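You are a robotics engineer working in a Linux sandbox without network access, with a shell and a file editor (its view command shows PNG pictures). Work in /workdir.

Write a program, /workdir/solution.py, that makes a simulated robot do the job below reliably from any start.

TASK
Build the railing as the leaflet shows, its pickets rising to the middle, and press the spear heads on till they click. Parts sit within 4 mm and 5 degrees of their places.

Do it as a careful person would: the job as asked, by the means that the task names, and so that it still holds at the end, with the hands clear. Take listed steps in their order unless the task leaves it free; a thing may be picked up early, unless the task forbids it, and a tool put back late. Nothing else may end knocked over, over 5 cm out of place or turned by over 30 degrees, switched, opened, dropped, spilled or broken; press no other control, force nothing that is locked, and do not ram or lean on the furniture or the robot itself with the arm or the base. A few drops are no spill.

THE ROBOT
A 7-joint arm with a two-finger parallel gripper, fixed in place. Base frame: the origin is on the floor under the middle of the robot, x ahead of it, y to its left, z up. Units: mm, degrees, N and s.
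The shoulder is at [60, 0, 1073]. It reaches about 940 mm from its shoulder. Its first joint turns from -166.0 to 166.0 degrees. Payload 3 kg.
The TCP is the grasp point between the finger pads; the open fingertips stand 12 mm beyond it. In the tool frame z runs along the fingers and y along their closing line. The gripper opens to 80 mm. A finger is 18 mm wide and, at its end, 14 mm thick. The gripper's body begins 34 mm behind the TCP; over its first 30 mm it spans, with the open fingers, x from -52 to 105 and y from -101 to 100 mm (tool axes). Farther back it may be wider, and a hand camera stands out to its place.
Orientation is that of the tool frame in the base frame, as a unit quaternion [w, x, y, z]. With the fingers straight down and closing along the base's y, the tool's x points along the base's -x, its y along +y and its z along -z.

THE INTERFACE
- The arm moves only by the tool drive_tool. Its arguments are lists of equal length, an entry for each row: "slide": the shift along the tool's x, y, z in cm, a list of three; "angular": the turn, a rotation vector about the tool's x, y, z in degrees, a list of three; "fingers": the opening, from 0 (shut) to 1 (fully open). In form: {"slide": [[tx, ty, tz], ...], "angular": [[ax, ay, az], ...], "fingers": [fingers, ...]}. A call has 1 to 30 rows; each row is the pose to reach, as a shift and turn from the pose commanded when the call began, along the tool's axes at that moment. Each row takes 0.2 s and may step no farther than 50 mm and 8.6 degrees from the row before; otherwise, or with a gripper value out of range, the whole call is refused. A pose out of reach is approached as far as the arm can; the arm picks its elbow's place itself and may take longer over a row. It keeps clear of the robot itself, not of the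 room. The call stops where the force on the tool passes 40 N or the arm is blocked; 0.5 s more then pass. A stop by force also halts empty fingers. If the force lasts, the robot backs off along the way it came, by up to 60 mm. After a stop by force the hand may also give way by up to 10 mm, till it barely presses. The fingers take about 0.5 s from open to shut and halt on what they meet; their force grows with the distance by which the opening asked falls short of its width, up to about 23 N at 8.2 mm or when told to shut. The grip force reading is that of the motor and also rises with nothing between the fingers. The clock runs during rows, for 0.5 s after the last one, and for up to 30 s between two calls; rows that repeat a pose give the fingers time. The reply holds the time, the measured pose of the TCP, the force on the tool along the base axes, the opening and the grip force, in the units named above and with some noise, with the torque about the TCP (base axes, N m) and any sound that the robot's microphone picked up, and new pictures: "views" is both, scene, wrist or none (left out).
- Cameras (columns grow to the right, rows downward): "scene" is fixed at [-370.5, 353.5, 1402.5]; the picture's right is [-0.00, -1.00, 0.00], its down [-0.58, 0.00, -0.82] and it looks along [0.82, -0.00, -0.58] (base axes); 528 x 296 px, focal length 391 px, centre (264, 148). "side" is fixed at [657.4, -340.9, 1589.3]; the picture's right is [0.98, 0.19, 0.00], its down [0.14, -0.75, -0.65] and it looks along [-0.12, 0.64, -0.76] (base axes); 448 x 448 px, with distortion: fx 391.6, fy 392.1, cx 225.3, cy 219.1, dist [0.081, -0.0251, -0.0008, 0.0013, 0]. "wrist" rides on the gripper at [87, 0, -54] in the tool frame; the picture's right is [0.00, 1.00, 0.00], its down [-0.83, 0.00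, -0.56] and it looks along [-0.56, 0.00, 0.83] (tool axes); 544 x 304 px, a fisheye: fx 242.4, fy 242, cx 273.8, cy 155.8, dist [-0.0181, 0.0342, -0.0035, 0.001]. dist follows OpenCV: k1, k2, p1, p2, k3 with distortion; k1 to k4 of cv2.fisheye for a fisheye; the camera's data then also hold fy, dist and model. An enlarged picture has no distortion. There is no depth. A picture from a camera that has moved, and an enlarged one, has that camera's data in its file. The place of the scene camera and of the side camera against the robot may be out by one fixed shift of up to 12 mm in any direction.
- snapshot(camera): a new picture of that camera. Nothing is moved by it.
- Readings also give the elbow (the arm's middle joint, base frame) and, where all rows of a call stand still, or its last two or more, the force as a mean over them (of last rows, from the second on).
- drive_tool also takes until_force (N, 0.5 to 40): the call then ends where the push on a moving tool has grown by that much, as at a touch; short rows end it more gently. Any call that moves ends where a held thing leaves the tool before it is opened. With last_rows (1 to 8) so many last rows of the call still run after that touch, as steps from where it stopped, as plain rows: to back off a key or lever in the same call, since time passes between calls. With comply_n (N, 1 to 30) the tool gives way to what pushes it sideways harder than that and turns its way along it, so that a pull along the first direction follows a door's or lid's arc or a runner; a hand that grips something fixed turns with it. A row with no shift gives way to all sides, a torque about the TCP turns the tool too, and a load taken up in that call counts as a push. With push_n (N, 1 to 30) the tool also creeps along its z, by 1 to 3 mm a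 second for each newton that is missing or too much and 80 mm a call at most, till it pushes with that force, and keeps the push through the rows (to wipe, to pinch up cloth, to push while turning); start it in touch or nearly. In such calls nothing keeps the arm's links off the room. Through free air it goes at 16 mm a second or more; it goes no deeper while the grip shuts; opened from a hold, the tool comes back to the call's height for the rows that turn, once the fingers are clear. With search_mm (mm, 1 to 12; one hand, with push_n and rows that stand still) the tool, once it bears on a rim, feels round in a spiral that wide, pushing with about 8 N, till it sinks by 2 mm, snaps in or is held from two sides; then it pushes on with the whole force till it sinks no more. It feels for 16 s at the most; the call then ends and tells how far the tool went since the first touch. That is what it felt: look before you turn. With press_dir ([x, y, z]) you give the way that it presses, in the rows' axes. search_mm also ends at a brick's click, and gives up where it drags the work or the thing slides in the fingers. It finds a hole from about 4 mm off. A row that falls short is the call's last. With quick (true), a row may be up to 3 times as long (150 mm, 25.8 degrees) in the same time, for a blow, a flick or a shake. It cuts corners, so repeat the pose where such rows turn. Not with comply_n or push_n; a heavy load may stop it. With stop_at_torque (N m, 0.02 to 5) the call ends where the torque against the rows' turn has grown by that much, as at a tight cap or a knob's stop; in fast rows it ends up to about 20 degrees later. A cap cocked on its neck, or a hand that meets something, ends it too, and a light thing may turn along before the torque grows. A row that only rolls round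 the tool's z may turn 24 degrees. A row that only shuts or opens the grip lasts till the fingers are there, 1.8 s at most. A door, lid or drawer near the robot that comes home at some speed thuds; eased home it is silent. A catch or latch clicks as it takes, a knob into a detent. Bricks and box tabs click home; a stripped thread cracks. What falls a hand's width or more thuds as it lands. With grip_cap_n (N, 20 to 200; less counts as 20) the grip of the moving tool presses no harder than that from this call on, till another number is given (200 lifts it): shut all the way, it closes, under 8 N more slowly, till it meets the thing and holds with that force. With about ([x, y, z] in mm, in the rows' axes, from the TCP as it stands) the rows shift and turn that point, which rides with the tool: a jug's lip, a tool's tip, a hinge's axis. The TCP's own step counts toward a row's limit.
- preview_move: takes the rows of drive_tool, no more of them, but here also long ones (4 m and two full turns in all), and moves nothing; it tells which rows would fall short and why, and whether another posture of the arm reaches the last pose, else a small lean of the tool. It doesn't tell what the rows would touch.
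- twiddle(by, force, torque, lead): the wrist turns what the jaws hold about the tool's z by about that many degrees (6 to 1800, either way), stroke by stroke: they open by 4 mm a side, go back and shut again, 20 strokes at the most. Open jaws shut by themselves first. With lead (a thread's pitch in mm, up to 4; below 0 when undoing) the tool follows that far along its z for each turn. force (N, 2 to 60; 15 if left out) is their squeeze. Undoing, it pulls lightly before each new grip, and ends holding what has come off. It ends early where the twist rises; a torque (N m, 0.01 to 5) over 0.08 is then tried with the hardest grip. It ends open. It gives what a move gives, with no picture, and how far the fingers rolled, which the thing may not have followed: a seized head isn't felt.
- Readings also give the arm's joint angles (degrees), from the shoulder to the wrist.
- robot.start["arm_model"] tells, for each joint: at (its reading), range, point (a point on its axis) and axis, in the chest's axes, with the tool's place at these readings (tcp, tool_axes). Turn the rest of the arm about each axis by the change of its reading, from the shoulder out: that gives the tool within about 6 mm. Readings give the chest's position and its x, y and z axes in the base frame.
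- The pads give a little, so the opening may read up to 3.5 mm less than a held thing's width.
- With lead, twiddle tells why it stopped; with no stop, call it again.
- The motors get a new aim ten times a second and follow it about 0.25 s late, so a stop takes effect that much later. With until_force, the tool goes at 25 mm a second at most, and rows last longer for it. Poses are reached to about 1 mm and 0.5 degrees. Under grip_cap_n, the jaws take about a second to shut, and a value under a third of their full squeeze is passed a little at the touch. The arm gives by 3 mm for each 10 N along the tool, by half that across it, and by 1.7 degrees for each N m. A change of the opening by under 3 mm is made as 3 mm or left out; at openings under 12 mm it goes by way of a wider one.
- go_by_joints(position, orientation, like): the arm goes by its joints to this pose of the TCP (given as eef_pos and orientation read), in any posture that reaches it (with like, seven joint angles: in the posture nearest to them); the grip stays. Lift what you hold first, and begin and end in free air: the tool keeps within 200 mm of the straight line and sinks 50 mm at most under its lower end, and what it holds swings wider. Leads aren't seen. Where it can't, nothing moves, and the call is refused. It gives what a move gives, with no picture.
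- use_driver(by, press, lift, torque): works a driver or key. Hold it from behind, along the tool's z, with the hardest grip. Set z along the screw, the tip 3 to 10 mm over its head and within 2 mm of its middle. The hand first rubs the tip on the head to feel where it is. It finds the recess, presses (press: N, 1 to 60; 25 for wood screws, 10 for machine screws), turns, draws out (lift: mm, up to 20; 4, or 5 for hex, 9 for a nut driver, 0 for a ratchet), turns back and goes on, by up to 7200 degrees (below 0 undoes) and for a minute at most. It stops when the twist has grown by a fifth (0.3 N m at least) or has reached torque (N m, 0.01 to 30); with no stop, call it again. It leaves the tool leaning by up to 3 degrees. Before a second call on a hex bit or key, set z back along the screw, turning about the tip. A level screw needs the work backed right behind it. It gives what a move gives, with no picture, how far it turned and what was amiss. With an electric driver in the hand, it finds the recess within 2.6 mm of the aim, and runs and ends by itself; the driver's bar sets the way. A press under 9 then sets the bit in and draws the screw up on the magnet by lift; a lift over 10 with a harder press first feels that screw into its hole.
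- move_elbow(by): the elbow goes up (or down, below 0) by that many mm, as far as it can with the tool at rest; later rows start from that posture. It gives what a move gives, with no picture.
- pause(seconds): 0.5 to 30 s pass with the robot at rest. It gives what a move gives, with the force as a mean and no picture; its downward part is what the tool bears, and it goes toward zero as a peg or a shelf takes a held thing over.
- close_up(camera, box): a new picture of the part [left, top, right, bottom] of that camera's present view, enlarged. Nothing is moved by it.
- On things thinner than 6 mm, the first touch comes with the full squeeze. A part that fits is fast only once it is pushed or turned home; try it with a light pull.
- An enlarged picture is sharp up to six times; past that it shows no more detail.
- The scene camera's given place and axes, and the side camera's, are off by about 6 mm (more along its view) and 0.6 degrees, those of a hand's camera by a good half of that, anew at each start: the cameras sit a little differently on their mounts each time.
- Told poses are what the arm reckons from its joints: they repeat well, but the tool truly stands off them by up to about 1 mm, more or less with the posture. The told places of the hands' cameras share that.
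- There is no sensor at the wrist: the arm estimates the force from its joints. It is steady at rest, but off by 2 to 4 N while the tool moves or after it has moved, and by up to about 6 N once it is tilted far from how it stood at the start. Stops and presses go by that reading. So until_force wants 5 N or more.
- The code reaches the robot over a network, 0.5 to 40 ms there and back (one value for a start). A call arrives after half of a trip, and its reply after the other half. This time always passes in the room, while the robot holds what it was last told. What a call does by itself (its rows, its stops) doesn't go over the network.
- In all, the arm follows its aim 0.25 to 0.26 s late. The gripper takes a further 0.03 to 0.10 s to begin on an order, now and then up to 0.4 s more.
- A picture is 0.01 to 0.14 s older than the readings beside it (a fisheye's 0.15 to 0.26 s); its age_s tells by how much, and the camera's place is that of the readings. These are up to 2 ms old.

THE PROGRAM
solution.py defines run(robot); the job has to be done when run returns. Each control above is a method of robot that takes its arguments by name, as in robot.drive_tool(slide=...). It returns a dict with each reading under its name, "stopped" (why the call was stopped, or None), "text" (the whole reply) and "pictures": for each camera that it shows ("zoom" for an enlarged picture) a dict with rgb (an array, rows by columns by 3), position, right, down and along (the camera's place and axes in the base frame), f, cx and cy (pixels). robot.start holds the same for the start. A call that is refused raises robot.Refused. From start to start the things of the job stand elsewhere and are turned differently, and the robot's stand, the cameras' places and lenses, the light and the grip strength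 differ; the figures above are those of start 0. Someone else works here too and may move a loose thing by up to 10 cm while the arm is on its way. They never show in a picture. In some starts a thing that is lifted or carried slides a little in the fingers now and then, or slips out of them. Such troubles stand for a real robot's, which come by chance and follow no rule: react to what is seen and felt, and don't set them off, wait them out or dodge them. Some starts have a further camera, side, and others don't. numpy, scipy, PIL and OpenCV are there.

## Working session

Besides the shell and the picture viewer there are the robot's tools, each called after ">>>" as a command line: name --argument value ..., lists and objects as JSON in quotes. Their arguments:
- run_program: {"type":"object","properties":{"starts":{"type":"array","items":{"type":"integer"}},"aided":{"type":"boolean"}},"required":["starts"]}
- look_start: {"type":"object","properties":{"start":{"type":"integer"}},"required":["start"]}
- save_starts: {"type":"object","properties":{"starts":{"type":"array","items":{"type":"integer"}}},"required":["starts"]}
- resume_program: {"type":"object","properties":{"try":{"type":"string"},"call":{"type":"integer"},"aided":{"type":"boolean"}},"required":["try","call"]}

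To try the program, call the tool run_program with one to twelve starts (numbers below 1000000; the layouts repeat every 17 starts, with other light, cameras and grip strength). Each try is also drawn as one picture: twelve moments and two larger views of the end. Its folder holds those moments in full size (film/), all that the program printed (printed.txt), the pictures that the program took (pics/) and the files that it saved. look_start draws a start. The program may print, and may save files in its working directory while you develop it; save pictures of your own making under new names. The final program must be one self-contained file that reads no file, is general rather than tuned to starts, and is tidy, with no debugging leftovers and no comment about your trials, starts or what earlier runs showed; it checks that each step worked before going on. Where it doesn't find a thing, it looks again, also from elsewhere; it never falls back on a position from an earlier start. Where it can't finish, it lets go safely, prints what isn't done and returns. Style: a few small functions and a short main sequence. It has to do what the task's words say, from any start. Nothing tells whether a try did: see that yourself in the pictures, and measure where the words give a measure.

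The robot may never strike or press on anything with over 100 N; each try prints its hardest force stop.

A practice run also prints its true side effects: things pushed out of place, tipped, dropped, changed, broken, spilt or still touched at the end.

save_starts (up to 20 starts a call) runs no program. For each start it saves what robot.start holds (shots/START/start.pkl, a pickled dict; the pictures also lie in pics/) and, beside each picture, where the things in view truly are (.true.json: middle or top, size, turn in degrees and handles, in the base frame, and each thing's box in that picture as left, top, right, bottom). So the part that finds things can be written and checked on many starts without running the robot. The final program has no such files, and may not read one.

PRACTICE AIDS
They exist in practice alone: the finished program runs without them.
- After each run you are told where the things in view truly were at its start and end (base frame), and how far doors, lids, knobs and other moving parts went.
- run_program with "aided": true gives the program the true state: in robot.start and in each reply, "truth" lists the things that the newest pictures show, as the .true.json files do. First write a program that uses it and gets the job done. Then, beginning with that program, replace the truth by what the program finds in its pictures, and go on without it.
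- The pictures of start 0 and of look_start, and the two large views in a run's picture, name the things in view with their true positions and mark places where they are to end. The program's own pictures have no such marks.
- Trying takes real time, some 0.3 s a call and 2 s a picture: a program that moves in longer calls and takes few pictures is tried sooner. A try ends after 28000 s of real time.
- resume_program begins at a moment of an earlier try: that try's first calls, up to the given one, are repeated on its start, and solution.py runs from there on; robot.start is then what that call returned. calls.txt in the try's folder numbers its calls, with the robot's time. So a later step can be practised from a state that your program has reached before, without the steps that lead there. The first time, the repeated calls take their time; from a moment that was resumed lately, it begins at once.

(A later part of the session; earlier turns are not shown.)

>>> run_program --starts '[100,101,102,103,104,105,106,107]' --aided true

```text
start 100: the program ran to its end; ended at 877 s after 533 calls; force stops 0; side effects: none; picture: runs/024_start100/film.png
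truly, at the start (base frame, mm): bottom rail middle [640.0, 0.0, 759.0], turned -90.0 degrees; short picket middle [663.0, 384.0, 830.0], turned -95.0 degrees; medium picket middle [653.0, 259.0, 840.0], turned -95.0 degrees; long picket middle [667.0, 426.0, 850.0], turned -95.0 degrees; medium picket middle [660.0, 342.0, 840.0], turned -95.0 degrees; short picket middle [656.0, 301.0, 830.0], turned -95.0 degrees; cast collar middle [780.0, 15.0, 765.0], turned 172.0 degrees; cast collar middle [487.0, 329.0, 765.0], turned -14.0 degrees; cast collar middle [878.0, 335.0, 765.0], turned -67.0 degrees; channel rail middle [476.0, 55.0, 759.0], turned -91.0 degrees; flat rail middle [420.0, 55.0, 756.0], turned -91.0 degrees; iron ring middle [686.0, -265.0, 774.0], turned -101.0 degrees; iron ring middle [741.0, -276.0, 774.0], turned -101.0 degrees; iron ring middle [670.0, -348.0, 774.0], turned -101.0 degrees; iron ring middle [725.0, -358.0, 774.0], turned -101.0 degrees; spear head middle [558.0, -318.0, 749.0], turned 36.0 degrees
truly, at the end (base frame, mm): bottom rail middle [640.0, 0.0, 759.0], turned -90.0 degrees; short picket middle [640.0, -128.0, 837.0], turned 0.0 degrees; medium picket middle [640.0, 64.0, 847.0], turned 0.0 degrees; long picket middle [640.0, 0.0, 857.0], turned -90.0 degrees; medium picket middle [640.0, -64.0, 847.0], turned -90.0 degrees; short picket middle [640.0, 128.0, 837.0], turned -90.0 degrees; cast collar middle [640.0, -128.0, 803.0], turned -179.0 degrees; cast collar middle [640.0, 127.0, 803.0], turned -91.0 degrees; cast collar middle [640.0, 0.0, 803.0], turned 88.0 degrees; channel rail middle [640.0, 1.0, 833.0], turned 90.0 degrees; flat rail middle [641.0, 0.0, 887.0], turned -90.0 degrees; iron ring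 middle [640.0, -96.0, 859.0], turned -90.0 degrees; iron ring middle [641.0, -33.0, 859.0], turned 90.0 degrees; iron ring middle [640.0, 97.0, 859.0], turned -90.0 degrees; iron ring middle [640.0, 31.0, 859.0], turned 90.0 degrees; spear head middle [640.0, -128.0, 931.0], turned -90.0 degrees

start 101: the program ran to its end; ended at 1071 s after 627 calls; force stops 0; side effects: none; picture: runs/024_start101/film.png
truly, at the start (base frame, mm): bottom rail middle [649.0, 69.0, 759.0], turned -104.0 degrees; short picket middle [716.0, 413.0, 830.0], turned -71.0 degrees; medium picket middle [756.0, 294.0, 840.0], turned -71.0 degrees; long picket middle [702.0, 453.0, 850.0], turned -71.0 degrees; medium picket middle [729.0, 373.0, 840.0], turned -71.0 degrees; short picket middle [743.0, 333.0, 830.0], turned -71.0 degrees; cast collar middle [456.0, 299.0, 765.0], turned 133.0 degrees; cast collar middle [583.0, 393.0, 765.0], turned 15.0 degrees; cast collar middle [732.0, 573.0, 765.0], turned -94.0 degrees; channel rail middle [496.0, 84.0, 759.0], turned -86.0 degrees; flat rail middle [440.0, 79.0, 756.0], turned -86.0 degrees; iron ring middle [663.0, -251.0, 774.0], turned -95.0 degrees; iron ring middle [719.0, -256.0, 774.0], turned -95.0 degrees; iron ring middle [655.0, -334.0, 774.0], turned -95.0 degrees; iron ring middle [711.0, -340.0, 774.0], turned -95.0 degrees; spear head middle [457.0, -205.0, 749.0], turned -110.0 degrees
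truly, at the end (base frame, mm): bottom rail middle [649.0, 69.0, 759.0], turned -104.0 degrees; short picket middle [618.0, -55.0, 837.0], turned -105.0 degrees; medium picket middle [665.0, 131.0, 847.0], turned -104.0 degrees; long picket middle [649.0, 69.0, 857.0], turned -14.0 degrees; medium picket middle [634.0, 7.0, 847.0], turned -14.0 degrees; short picket middle [680.0, 193.0, 837.0], turned -104.0 degrees; cast collar middle [649.0, 69.0, 803.0], turned 74.0 degrees; cast collar middle [680.0, 193.0, 803.0], turned -14.0 degrees; cast collar middle [618.0, -55.0, 803.0], turned -15.0 degrees; channel rail middle [649.0, 69.0, 833.0], turned 76.0 degrees; flat rail middle [649.0, 69.0, 887.0], turned -104.0 degrees; iron ring middle [673.0, 163.0, 859.0], turned 76.0 degrees; iron ring middle [626.0, -24.0, 859.0], turned -104.0 degrees; iron ring middle [657.0, 100.0, 859.0], turned 75.0 degrees; iron ring middle [642.0, 39.0, 859.0], turned -104.0 degrees; spear head middle [649.0, 69.0, 971.0], turned 166.0 degrees

start 102: the program ran to its end; ended at 842 s after 525 calls; force stops 0; side effects: none; picture: runs/024_start102/film.png
truly, at the start (base frame, mm): bottom rail middle [452.0, 371.0, 759.0], turned -43.0 degrees; short picket middle [247.0, 634.0, 830.0], turned -47.0 degrees; medium picket middle [333.0, 541.0, 840.0], turned -47.0 degrees; long picket middle [219.0, 665.0, 850.0], turned -47.0 degrees; medium picket middle [276.0, 603.0, 840.0], turned -47.0 degrees; short picket middle [304.0, 572.0, 830.0], turned -47.0 degrees; cast collar middle [223.0, 429.0, 765.0], turned -176.0 degrees; cast collar middle [582.0, 475.0, 765.0], turned 114.0 degrees; cast collar middle [137.0, 608.0, 765.0], turned -45.0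 degrees; channel rail middle [347.0, 280.0, 759.0], turned -47.0 degrees; flat rail middle [306.0, 242.0, 756.0], turned -47.0 degrees; iron ring middle [639.0, 238.0, 774.0], turned -81.0 degrees; iron ring middle [694.0, 247.0, 774.0], turned -81.0 degrees; iron ring middle [652.0, 155.0, 774.0], turned -81.0 degrees; iron ring middle [707.0, 164.0, 774.0], turned -81.0 degrees; spear head middle [575.0, -51.0, 749.0], turned -25.0 degrees
truly, at the end (base frame, mm): bottom rail middle [452.0, 371.0, 759.0], turned -43.0 degrees; short picket middle [357.0, 458.0, 837.0], turned -43.0 degrees; medium picket middle [499.0, 328.0, 847.0], turned -43.0 degrees; long picket middle [452.0, 371.0, 857.0], turned -133.0 degrees; medium picket middle [404.0, 414.0, 847.0], turned -43.0 degrees; short picket middle [546.0, 284.0, 837.0], turned -133.0 degrees; cast collar middle [358.0, 458.0, 803.0], turned 138.0 degrees; cast collar middle [452.0, 370.0, 803.0], turned 137.0 degrees; cast collar middle [545.0, 284.0, 803.0], turned -134.0 degrees; channel rail middle [452.0, 371.0, 833.0], turned 137.0 degrees; flat rail middle [452.0, 371.0, 887.0], turned -42.0 degrees; iron ring middle [428.0, 393.0, 859.0], turned -43.0 degrees; iron ring middle [382.0, 436.0, 859.0], turned -42.0 degrees; iron ring middle [475.0, 350.0, 859.0], turned -42.0 degrees; iron ring middle [524.0, 306.0, 859.0], turned -42.0 degrees; spear head middle [357.0, 458.0, 931.0], turned 137.0 degrees

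start 103: the program ran to its end; ended at 879 s after 550 calls; force stops 0; side effects: none; picture: runs/024_start103/film.png
truly, at the start (base frame, mm): bottom rail middle [536.0, 469.0, 759.0], turned -40.0 degrees; short picket middle [284.0, 752.0, 830.0], turned -36.0 degrees; medium picket middle [386.0, 678.0, 840.0], turned -36.0 degrees; long picket middle [250.0, 777.0, 850.0], turned -36.0 degrees; medium picket middle [318.0, 727.0, 840.0], turned -36.0 degrees; short picket middle [352.0, 703.0, 830.0], turned -36.0 degrees; cast collar middle [191.0, 638.0, 765.0], turned -50.0 degrees; cast collar middle [276.0, 532.0, 765.0], turned 115.0 degrees; cast collar middle [631.0, 654.0, 765.0], turned -116.0 degrees; channel rail middle [400.0, 390.0, 759.0], turned -48.0 degrees; flat rail middle [358.0, 352.0, 756.0], turned -48.0 degrees; iron ring middle [744.0, 267.0, 774.0], turned -46.0 degrees; iron ring middle [785.0, 306.0, 774.0], turned -46.0 degrees; iron ring middle [803.0, 207.0, 774.0], turned -46.0 degrees; iron ring middle [843.0, 246.0, 774.0], turned -46.0 degrees; spear head middle [732.0, 204.0, 749.0], turned 145.0 degrees
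truly, at the end (base frame, mm): bottom rail middle [536.0, 469.0, 759.0], turned -40.0 degrees; short picket middle [438.0, 552.0, 837.0], turned -40.0 degrees; medium picket middle [584.0, 427.0, 847.0], turned 50.0 degrees; long picket middle [536.0, 469.0, 857.0], turned -130.0 degrees; medium picket middle [487.0, 510.0, 847.0], turned -40.0 degrees; short picket middle [633.0, 386.0, 837.0], turned -40.0 degrees; cast collar middle [536.0, 469.0, 803.0], turned 141.0 degrees; cast collar middle [438.0, 552.0, 803.0], turned 50.0 degrees; cast collar middle [633.0, 386.0, 803.0], turned -40.0 degrees; channel rail middle [535.0, 469.0, 833.0], turned 140.0 degrees; flat rail middle [536.0, 469.0, 887.0], turned -40.0 degrees; iron ring middle [608.0, 407.0, 859.0], turned -40.0 degrees; iron ring middle [463.0, 531.0, 859.0], turned -40.0 degrees; iron ring middle [560.0, 448.0, 859.0], turned -40.0 degrees; iron ring middle [512.0, 489.0, 859.0], turned -40.0 degrees; spear head middle [633.0, 386.0, 931.0], turned -130.0 degrees

start 104: the program ran to its end; ended at 868 s after 544 calls; force stops 0; side effects: none; picture: runs/024_start104/film.png
truly, at the start (base frame, mm): bottom rail middle [544.0, 551.0, 759.0], turned 45.0 degrees; short picket middle [256.0, 716.0, 830.0], turned -53.0 degrees; medium picket middle [332.0, 616.0, 840.0], turned -53.0 degrees; long picket middle [231.0, 750.0, 850.0], turned -53.0 degrees; medium picket middle [281.0, 683.0, 840.0], turned -53.0 degrees; short picket middle [307.0, 649.0, 830.0], turned -53.0 degrees; cast collar middle [384.0, 745.0, 765.0], turned 14.0 degrees; cast collar middle [174.0, 589.0, 765.0], turned -109.0 degrees; cast collar middle [137.0, 852.0, 765.0], turned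 158.0 degrees; channel rail middle [401.0, 404.0, 759.0], turned -41.0 degrees; flat rail middle [364.0, 362.0, 756.0], turned -41.0 degrees; iron ring middle [720.0, 289.0, 774.0], turned -48.0 degrees; iron ring middle [761.0, 326.0, 774.0], turned -48.0 degrees; iron ring middle [775.0, 226.0, 774.0], turned -48.0 degrees; iron ring middle [817.0, 263.0, 774.0], turned -48.0 degrees; spear head middle [618.0, 168.0, 749.0], turned 136.0 degrees
truly, at the end (base frame, mm): bottom rail middle [544.0, 551.0, 759.0], turned 45.0 degrees; short picket middle [453.0, 460.0, 837.0], turned -45.0 degrees; medium picket middle [589.0, 596.0, 847.0], turned -135.0 degrees; long picket middle [543.0, 551.0, 857.0], turned 135.0 degrees; medium picket middle [498.0, 505.0, 847.0], turned -45.0 degrees; short picket middle [634.0, 641.0, 837.0], turned -135.0 degrees; cast collar middle [543.0, 551.0, 803.0], turned 43.0 degrees; cast collar middle [634.0, 640.0, 803.0], turned 135.0 degrees; cast collar middle [453.0, 461.0, 803.0], turned 45.0 degrees; channel rail middle [543.0, 551.0, 833.0], turned 45.0 degrees; flat rail middle [544.0, 551.0, 887.0], turned 45.0 degrees; iron ring middle [612.0, 620.0, 859.0], turned 45.0 degrees; iron ring middle [520.0, 528.0, 859.0], turned -135.0 degrees; iron ring middle [567.0, 573.0, 859.0], turned 45.0 degrees; iron ring middle [476.0, 483.0, 859.0], turned -135.0 degrees; spear head middle [634.0, 641.0, 931.0], turned -45.0 degrees

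start 105: the program ran to its end; ended at 1019 s after 635 calls; force stops 0; side effects: none; picture: runs/024_start105/film.png
truly, at the start (base frame, mm): bottom rail middle [398.0, 490.0, 759.0], turned -41.0 degrees; short picket middle [185.0, 744.0, 830.0], turned -43.0 degrees; medium picket middle [278.0, 659.0, 840.0], turned -43.0 degrees; long picket middle [155.0, 772.0, 850.0], turned -43.0 degrees; medium picket middle [216.0, 716.0, 840.0], turned -43.0 degrees; short picket middle [247.0, 687.0, 830.0], turned -43.0 degrees; cast collar middle [52.0, 687.0, 765.0], turned 111.0 degrees; cast collar middle [271.0, 777.0, 765.0], turned 71.0 degrees; cast collar middle [52.0, 573.0, 765.0], turned -142.0 degrees; channel rail middle [296.0, 428.0, 759.0], turned -43.0 degrees; flat rail middle [258.0, 387.0, 756.0], turned -43.0 degrees; iron ring middle [620.0, 276.0, 774.0], turned -38.0 degrees; iron ring middle [655.0, 320.0, 774.0], turned -38.0 degrees; iron ring middle [686.0, 224.0, 774.0], turned -38.0 degrees; iron ring middle [721.0, 268.0, 774.0], turned -38.0 degrees; spear head middle [571.0, 540.0, 749.0], turned 146.0 degrees
truly, at the end (base frame, mm): bottom rail middle [398.0, 490.0, 759.0], turned -41.0 degrees; short picket middle [494.0, 406.0, 837.0], turned -131.0 degrees; medium picket middle [349.0, 533.0, 847.0], turned 49.0 degrees; long picket middle [398.0, 490.0, 857.0], turned 139.0 degrees; medium picket middle [446.0, 448.0, 847.0], turned -41.0 degrees; short picket middle [301.0, 575.0, 837.0], turned -131.0 degrees; cast collar middle [301.0, 575.0, 803.0], turned 49.0 degrees; cast collar middle [494.0, 406.0, 803.0], turned -132.0 degrees; cast collar middle [398.0, 491.0, 803.0], turned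 -129.0 degrees; channel rail middle [397.0, 491.0, 833.0], turned -41.0 degrees; flat rail middle [398.0, 490.0, 887.0], turned -41.0 degrees; iron ring middle [405.0, 552.0, 746.0], turned 143.0 degrees; iron ring middle [471.0, 427.0, 859.0], turned -41.0 degrees; iron ring middle [326.0, 553.0, 859.0], turned 139.0 degrees; iron ring middle [422.0, 469.0, 859.0], turned -41.0 degrees; spear head middle [301.0, 575.0, 931.0], turned 139.0 degrees
Not confirmed: a ring was not seen in its place at the end.

start 106: the program ran to its end; ended at 919 s after 582 calls; force stops 0; side effects: none; picture: runs/024_start106/film.png
truly, at the start (base frame, mm): bottom rail middle [385.0, 489.0, 759.0], turned -41.0 degrees; short picket middle [166.0, 741.0, 830.0], turned -24.0 degrees; medium picket middle [281.0, 689.0, 840.0], turned -24.0 degrees; long picket middle [128.0, 758.0, 850.0], turned -24.0 degrees; medium picket middle [204.0, 723.0, 840.0], turned -24.0 degrees; short picket middle [243.0, 706.0, 830.0], turned -24.0 degrees; cast collar middle [125.0, 540.0, 765.0], turned 43.0 degrees; cast collar middle [178.0, 581.0, 765.0], turned 170.0 degrees; cast collar middle [422.0, 658.0, 765.0], turned -36.0 degrees; channel rail middle [287.0, 389.0, 759.0], turned -40.0 degrees; flat rail middle [251.0, 346.0, 756.0], turned -40.0 degrees; iron ring middle [584.0, 236.0, 774.0], turned -10.0 degrees; iron ring middle [594.0, 291.0, 774.0], turned -10.0 degrees; iron ring middle [667.0, 222.0, 774.0], turned -10.0 degrees; iron ring middle [677.0, 277.0, 774.0], turned -10.0 degrees; spear head middle [696.0, 98.0, 749.0], turned 48.0 degrees
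truly, at the end (base frame, mm): bottom rail middle [385.0, 489.0, 759.0], turned -41.0 degrees; short picket middle [481.0, 404.0, 837.0], turned -131.0 degrees; medium picket middle [337.0, 531.0, 847.0], turned -41.0 degrees; long picket middle [385.0, 489.0, 857.0], turned -41.0 degrees; medium picket middle [433.0, 447.0, 847.0], turned -41.0 degrees; short picket middle [289.0, 573.0, 837.0], turned -131.0 degrees; cast collar middle [289.0, 573.0, 803.0], turned -41.0 degrees; cast collar middle [386.0, 489.0, 803.0], turned 139.0 degrees; cast collar middle [481.0, 404.0, 803.0], turned -40.0 degrees; channel rail middle [385.0, 489.0, 833.0], turned 139.0 degrees; flat rail middle [385.0, 489.0, 887.0], turned -41.0 degrees; iron ring middle [409.0, 467.0, 859.0], turned 139.0 degrees; iron ring middle [456.0, 426.0, 859.0], turned 139.0 degrees; iron ring middle [314.0, 552.0, 859.0], turned 139.0 degrees; iron ring middle [360.0, 510.0, 859.0], turned 138.0 degrees; spear head middle [289.0, 573.0, 931.0], turned 138.0 degrees

start 107: the program ran to its end; ended at 871 s after 547 calls; force stops 0; side effects: none; picture: runs/024_start107/film.png
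truly, at the start (base frame, mm): bottom rail middle [534.0, 480.0, 759.0], turned 150.0 degrees; short picket middle [292.0, 726.0, 830.0], turned -45.0 degrees; medium picket middle [381.0, 637.0, 840.0], turned -45.0 degrees; long picket middle [262.0, 756.0, 850.0], turned -45.0 degrees; medium picket middle [322.0, 697.0, 840.0], turned -45.0 degrees; short picket middle [351.0, 667.0, 830.0], turned -45.0 degrees; cast collar middle [250.0, 446.0, 765.0], turned 2.0 degrees; cast collar middle [267.0, 604.0, 765.0], turned -79.0 degrees; cast collar middle [583.0, 723.0, 765.0], turned -163.0 degrees; channel rail middle [458.0, 344.0, 759.0], turned -42.0 degrees; flat rail middle [421.0, 302.0, 756.0], turned -42.0 degrees; iron ring middle [763.0, 262.0, 774.0], turned -78.0 degrees; iron ring middle [818.0, 274.0, 774.0], turned -78.0 degrees; iron ring middle [781.0, 180.0, 774.0], turned -78.0 degrees; iron ring middle [836.0, 192.0, 774.0], turned -78.0 degrees; spear head middle [590.0, 171.0, 749.0], turned 121.0 degrees
truly, at the end (base frame, mm): bottom rail middle [534.0, 480.0, 759.0], turned 150.0 degrees; short picket middle [423.0, 543.0, 837.0], turned -30.0 degrees; medium picket middle [590.0, 448.0, 847.0], turned 60.0 degrees; long picket middle [535.0, 480.0, 857.0], turned -120.0 degrees; medium picket middle [479.0, 511.0, 847.0], turned 60.0 degrees; short picket middle [646.0, 417.0, 837.0], turned -120.0 degrees; cast collar middle [646.0, 417.0, 803.0], turned 59.0 degrees; cast collar middle [534.0, 480.0, 803.0], turned 150.0 degrees; cast collar middle [423.0, 543.0, 803.0], turned 150.0 degrees; channel rail middle [535.0, 480.0, 833.0], turned 150.0 degrees; flat rail middle [535.0, 480.0, 887.0], turned -29.0 degrees; iron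 ring middle [563.0, 464.0, 859.0], turned -29.0 degrees; iron ring middle [450.0, 528.0, 859.0], turned -29.0 degrees; iron ring middle [619.0, 433.0, 859.0], turned -30.0 degrees; iron ring middle [507.0, 496.0, 859.0], turned -30.0 degrees; spear head middle [534.0, 480.0, 971.0], turned -120.0 degrees
```

```bash
cd /workdir; export OMP_NUM_THREADS=1 OPENBLAS_NUM_THREADS=1; for s in 100 101 102 103 104 105 106 107; do python tools/digest.py runs/024_start$s | grep -v "thud\|REFUSED" | cut -c1-150; echo snaps $(grep -c snap runs/024_start$s/log.txt); done
```

```text
== runs/024_start100
10 call 32 things {} z 739.7 cpu 54.0
54 call 269   groove 1.1 ring -0.27 tilt -0.0 TRUE [-0.1  0.2  1.9] tilt 90
59 call 295   groove 0.5 ring -0.62 tilt -0.0 TRUE [ 0.9 -0.2  1. ] tilt 90
64 call 320   groove 0.8 ring -0.6 tilt -0.0 TRUE [ 0.4 -0.1  2.3] tilt 91
69 call 345   groove 0.5 ring -1.0 tilt 0.0 TRUE [ 0.2 -0.1  1.4] tilt 90
82   base 0.94 [ 1.65 -0.55  0.14 -0.   -0.    0.04]
92 transfer spear head grip 11 0.15 3.27 tops 65 65 halt [ 499.81 -345.99  747.81]
101 call 533 end 876.7 213.97
snaps 5
== runs/024_start101
10 call 32 things {} z 739.73 cpu 62.22
42   held collar 0.93 [ 0.65  0.06 -0.26  1.67 -2.01 -2.5 ] TRUE [-0.  -0.2 -0.3] tilt 2
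52   held ring 0.96 [-3.36 -0.    1.59  0.01 -0.   -0.01] TRUE [ 0.  -0.8  1.8] tilt 90
54 call 272   groove -0.2 ring -0.64 tilt 0.0 TRUE [-0.2 -0.8  1.6] tilt 90
57   held ring 0.92 [-2.42  0.05  2.07 -0.02 -0.    0.01] TRUE [-0.4 -0.4  1.6] tilt 90
59 call 297   groove 0.3 ring 0.52 tilt 0.0 TRUE [ 0.4 -1.   1.7] tilt 90
60 transfer ring grip 2 0.64 3.26 tops 65 65 halt [ 550.65 -326.22  764.71]
65   held ring 0.97 [-1.65  0.04  2.36 -0.01 -0.    0.01] TRUE [ 0.4 -0.9  0.8] tilt 90
67 call 341   groove -0.1 ring -0.16 tilt 0.0 TRUE [ 0.2 -1.3  1.1] tilt 90
68 transfer ring grip 2 0.64 2.93 tops 65 65 halt [ 550.65 -326.22  764.63]
73   held ring 0.92 [-0.98  0.02  2.62 -0.   -0.    0.  ] TRUE [-0.5 -1.2  0.8] tilt 90
75 call 385   groove -0.2 ring 0.35 tilt 0.0 TRUE [ 0.6 -1.   0.9] tilt 90
83 call 433 force [0.9 9.4 5.8] spear head grip 10 0.
83 call 433 TROUBLE a spear head slipped out of the fingers
92   sits spear head 0.01 [-0.68  0.87  0.17 -0.18 -0.11  0.02]
92   sits spear head 0.02 [-1.12  3.21  1.36  1.98  2.63  0.11]
92   sits spear head 0.01 [ 0.24  0.13 -1.24  0.67  0.2   1.01]
92   sits spear head 0.0 [ 0.07  0.95 -0.86  0.47 -0.28 -1.04]
92   sits spear head 0.0 [-1.39  1.43  0.38  1.09  1.62 -1.61]
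92 call 461   found spear head 0.73 True [ 628.03 -147.29  748.43] 89.0
92 call 461 things {} z 739.23 cpu 273.1
94   held spear head 0.93 [-1.33  0.01 -2.    0.01  5.83 -0.02]
96 call 484 force [-0.5  3.6  8.8] spear head grip 10 0.
109 transfer spear head grip 4 0.41 2.48 tops 146.69 65 halt [497.38 377.53 747.65]
118   base 0.93 [-1.26 -1.27  0.33 -0.    0.    0.04]
118   sits ring 0.44 [ 0.48 -0.23 -0.41 -0.21  1.41 -0.  ] TRUE [ 0.3 -0.9 -1.4] tilt 90
118 call 627 end 1070.6 314.95
snaps 5
== runs/024_start102
10 call 32 things {} z 739.24 cpu 53.0
54 call 272   groove -0.3 ring 0.57 tilt 0.0 TRUE [-0.6 -1.7  1.5] tilt 90
59 call 298   groove -1.0 ring 1.33 tilt -0.01 TRUE [ 0.2 -1.3  0.6] tilt 89
64 call 324   groove -1.7 ring 1.63 tilt -0.0 TRUE [-0.6 -1.4  1.9] tilt 90
69 call 351   groove -1.3 ring 0.9 tilt -0.0 TRUE [-0.4 -1.5  1.2] tilt 90
79 call 406 force [-1.8 -7.5  4.9] spear head grip 11 0.
98 call 525 end 841.5 212.29
snaps 5
== runs/024_start103
10 call 32 things {} z 739.77 cpu 67.95
10 transfer collar grip 86 0.64 0.27 tops 65 65 halt [635.95  73.94 764.77]
11 transfer collar grip 86 0.65 0.27 tops 65 65 halt [635.95  73.94 764.77]
24   held short picket 0.97 [ 0.25  0.08  2.6  -0.1  -0.72  0.04] TRUE [-1.3  1.1  2. ] tilt 0
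32   held medium picket 0.89 [-2.14  0.11  2.41 -0.02  0.12  0.01] TRUE [-0.5  0.9  1.6] tilt 0
41   held collar 0.74 [ 0.19  0.12  0.49 -0.01 -0.05  9.  ] TRUE [-1.1  0.5  1.8] tilt 0
46   base 0.91 [ 0.04  0.07 -0.27 -0.    0.   -0.47]
47   base 0.89 [ 0.37  0.08 -0.08  0.    0.    0.31]
56   held ring 0.94 [-4.04  0.07  3.88  0.01  0.   -0.  ] TRUE [ 0.4 -0.8  2.5] tilt 90
59 call 297   groove -0.4 ring 0.32 tilt 0.0 TRUE [1.  0.3 3. ] tilt 90
62   held ring 0.96 [-1.5   0.07  3.   -0.   -0.    0.  ] TRUE [ 0.  -0.8  2.9] tilt 90
64 call 322   groove -0.2 ring -0.12 tilt -0.0 TRUE [ 1.1 -0.8  2.2] tilt 90
67   held ring 0.87 [-0.28  0.18  3.54 -0.06 -0.    0.06] TRUE [-0.1 -0.9  2.9] tilt 91
69 call 347   groove -0.4 ring -0.25 tilt 0.0 TRUE [ 0.6 -0.2  3.3] tilt 91
73   held ring 0.93 [-1.61  0.12  2.35 -0.04 -0.    0.03] TRUE [ 0.7 -0.6  3.3] tilt 90
74 call 373   groove -0.5 ring -0.5 tilt -0.0 TRUE [ 1.1 -0.1  3.4] tilt 90
76   sits ring 0.52 [ 1.46  2.09 -2.12  0.62 -0.23 -0.25] TRUE [-1.  -0.3  1.6] tilt 90
103 call 550 end 878.5 240.22
snaps 5
== runs/024_start104
10 call 32 things {} z 739.88 cpu 53.15
33   held collar 0.67 [ 0.18  0.01  0.34 -1.12 -0.36 -2.78] TRUE [-0.5 -0.  -1.1] tilt 0
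34   held collar 0.72 [-0.05 -0.04  0.01  1.    0.02  2.83] TRUE [-1.2 -0.4 -0.8] tilt 1
38   held collar 0.69 [-0.02  0.2  -0.61  1.37 -0.35  4.29] TRUE [-0.6 -1.  -0.5] tilt 1
39   held collar 0.68 [ 0.13 -0.06 -0.08 -3.23 -0.05 -8.4 ] TRUE [-0.6 -0.9 -0.4] tilt 0
40   held collar 0.68 [-0.15 -0.07  0.1   0.98  0.1   2.84] TRUE [-1.2 -0.7 -0.2] tilt 0
41   held collar 0.66 [-0.   -0.07 -0.01  1.   -0.05  2.83] TRUE [-1.1 -0.4 -0.7] tilt 0
49   locate channel rail 0.49 [-0.28 -1.95 -0.06  0.    0.01  0.57] TRUE [-1.1 -0.3  0.1] tilt 0
55   held ring 0.9 [-2.22  0.16  1.2  -0.05 -0.    0.05] TRUE [ 0.  -0.6  1.2] tilt 90
57 call 275   groove 0.3 ring -0.15 tilt -0.0 TRUE [-0.2 -0.6  1.5] tilt 90
62 call 300   groove 0.5 ring -0.66 tilt 0.0 TRUE [-0.4 -0.2  1. ] tilt 89
67 call 325   groove 0.7 ring -0.78 tilt 0.0 TRUE [-1.9 -1.4  0.7] tilt 90
72 call 350   groove 0.5 ring -0.43 tilt -0.0 TRUE [-2.6 -1.7  0.6] tilt 90
74   sits ring 0.37 [-0.65  0.07 -0.04  0.64  0.88 -0.06] TRUE [-0.7 -0.8 -1.3] tilt 90
79 transfer spear head grip 18 0.85 4.31 tops 65 65 halt [187.42 544.15 739.1 ]
104 call 544 end 867.9 215.58
snaps 5
== runs/024_start105
10 call 32 things {} z 739.09 cpu 54.07
10 transfer channel rail grip 14 1.15 1.1 tops 65 65 halt [616.68  89.9  739.09]
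13 transfer spear head grip 30 1.01 0.97 tops 65 65 halt [796.28 128.08 747.49]
39   held collar 0.75 [ 0.33  0.18 -0.27  0.13 -0.27  9.  ] TRUE [-0.2  1.3 -0.5] tilt 0
43 call 229 TROUBLE a collar slipped out of the fingers
52   sits collar 0.0 [ 1.12 -0.08 -3.78  3.48  0.1   0.06]
52   sits collar 0.0 [-1.11  1.66 -1.28 -1.02  0.82  0.1 ]
52 call 257   found collar 0.8 True [ 46.03 570.25 764.52] 0.26 TRUE [ 0.   0.2 -0.5] tilt 0
52 call 257 things {} z 739.16 cpu 153.45
58   held collar 0.82 [ 0.63  0.01  0.34  2.47 -0.38 -7.09] TRUE [ 0.2  0.9 -0.7] tilt 0
69   held ring 0.92 [ 1.48  0.04  2.55 -0.01 -0.    0.01] TRUE [0.6 0.3 1.3] tilt 90
71 call 355   groove 0.0 ring 0.04 tilt -0.01 TRUE [ 0.5 -0.9  1.9] tilt 90
76 call 382   groove 0.0 ring -0.26 tilt -0.0 TRUE [0.7 0.4 1. ] tilt 91
81 call 407   groove 0.2 ring -0.18 tilt 0.0 TRUE [ 1.5 -0.7  1.9] tilt 90
86 call 432   groove 0.5 ring -0.66 tilt 0.0 TRUE [ 1.2 -0.   0.9] tilt 89
88   sits ring 0.08 [ 0.59 -1.38 -1.88 -0.97 -0.16 -0.02] TRUE [ 45.7 -42.   -3.4] tilt 90
89   sits ring 0.35 [ 0.9   0.62 -1.22  0.45  0.9  -0.03] TRUE [ 45.5 -40.   -1. ] tilt 90
100   held spear head 0.95 [0.11 0.06 0.94 0.02 2.99 0.01] TRUE [ 49.4 -41.1  84.3] tilt 0
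109   base 0.97 [ 1.65 -0.31  0.26 -0.   -0.    0.01]
110 transfer spear head grip 36 1.33 4.47 tops 65 65 halt [596.18 110.41 747.61]
119   sits ring 0.18 [ 0.52 -0.29 -1.04  0.38 -0.39  0.03] TRUE [ 46.5 -40.5  -1.9] tilt 90
120   sits ring 0.13 [ 0.29 -1.49 -1.42  0.06  0.61 -0.02] TRUE [ 46.3 -42.1  -3.2] tilt 90
121   sits ring 0.06 [-0.61 -0.6   0.93 -1.14  0.23  0.  ] TRUE [ 48.2 -40.1  -2.2] tilt 90
121 call 635 end 1019.1 286.19
snaps 5
== runs/024_start106
10 call 32 things {} z 738.47 cpu 70.69
10 transfer spear head grip 7 0.64 0.2 tops 65 65 halt [571.22 122.91 746.87]
49   locate channel rail 0.46 [-1.98  0.34 -0.    0.   -0.01  0.48] TRUE [-0.6 -3.  -1.4] tilt 0
57 call 296   groove 0.4 ring 0.03 tilt -0.0 TRUE [-0.4 -2.3  1.2] tilt 90
62 call 322   groove 0.2 ring -0.18 tilt -0.0 TRUE [-0.4 -1.8  0.4] tilt 90
67 call 349   groove 0.1 ring 0.12 tilt 0.0 TRUE [-0.5 -2.  -0.2] tilt 90
72 call 374   groove -0.3 ring 0.73 tilt -0.01 TRUE [-0.4 -1.3  0.4] tilt 91
87 transfer spear head grip 10 0.17 3.25 tops 65 65 halt [588.77 105.1  746.95]
97   base 0.99 [ 1.87 -0.27  0.31 -0.   -0.    0.01]
98 transfer spear head grip 35 2.18 4.29 tops 65 65 halt [606.27  81.64 747.1 ]
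107 call 582 end 918.6 250.04
snaps 5
== runs/024_start107
10 call 32 things {} z 739.58 cpu 55.33
10 transfer collar grip 42 1.67 1.05 tops 65 65 halt [136.52 634.   764.58]
12   held collar 0.97 [ 0.25 -0.19  0.19 -4.23 -0.7   4.27] TRUE [-1.5 -0.6 -0.1] tilt 0
57 call 296   groove -0.6 ring 0.39 tilt -0.0 TRUE [ 0.3 -1.   0.9] tilt 90
62 call 322   groove -0.6 ring -0.01 tilt 0.01 TRUE [ 1.  -1.2  1. ] tilt 90
67 call 347   groove -0.3 ring -0.66 tilt -0.0 TRUE [ 0.5 -1.4  2.1] tilt 90
72 call 373   groove 0.0 ring 0.42 tilt -0.0 TRUE [-0.5 -1.6  2.2] tilt 90
101   sits ring 0.44 [-0.17 -0.27 -0.9   0.62  1.04 -0.07] TRUE [-1.9 -2.7 -1.7] tilt 90
101   sits ring 0.4 [ 0.47 -0.26 -1.    0.24  0.24  0.04] TRUE [-0.3 -2.5 -1.7] tilt 90
101 call 547 end 870.6 207.37
snaps 5
```

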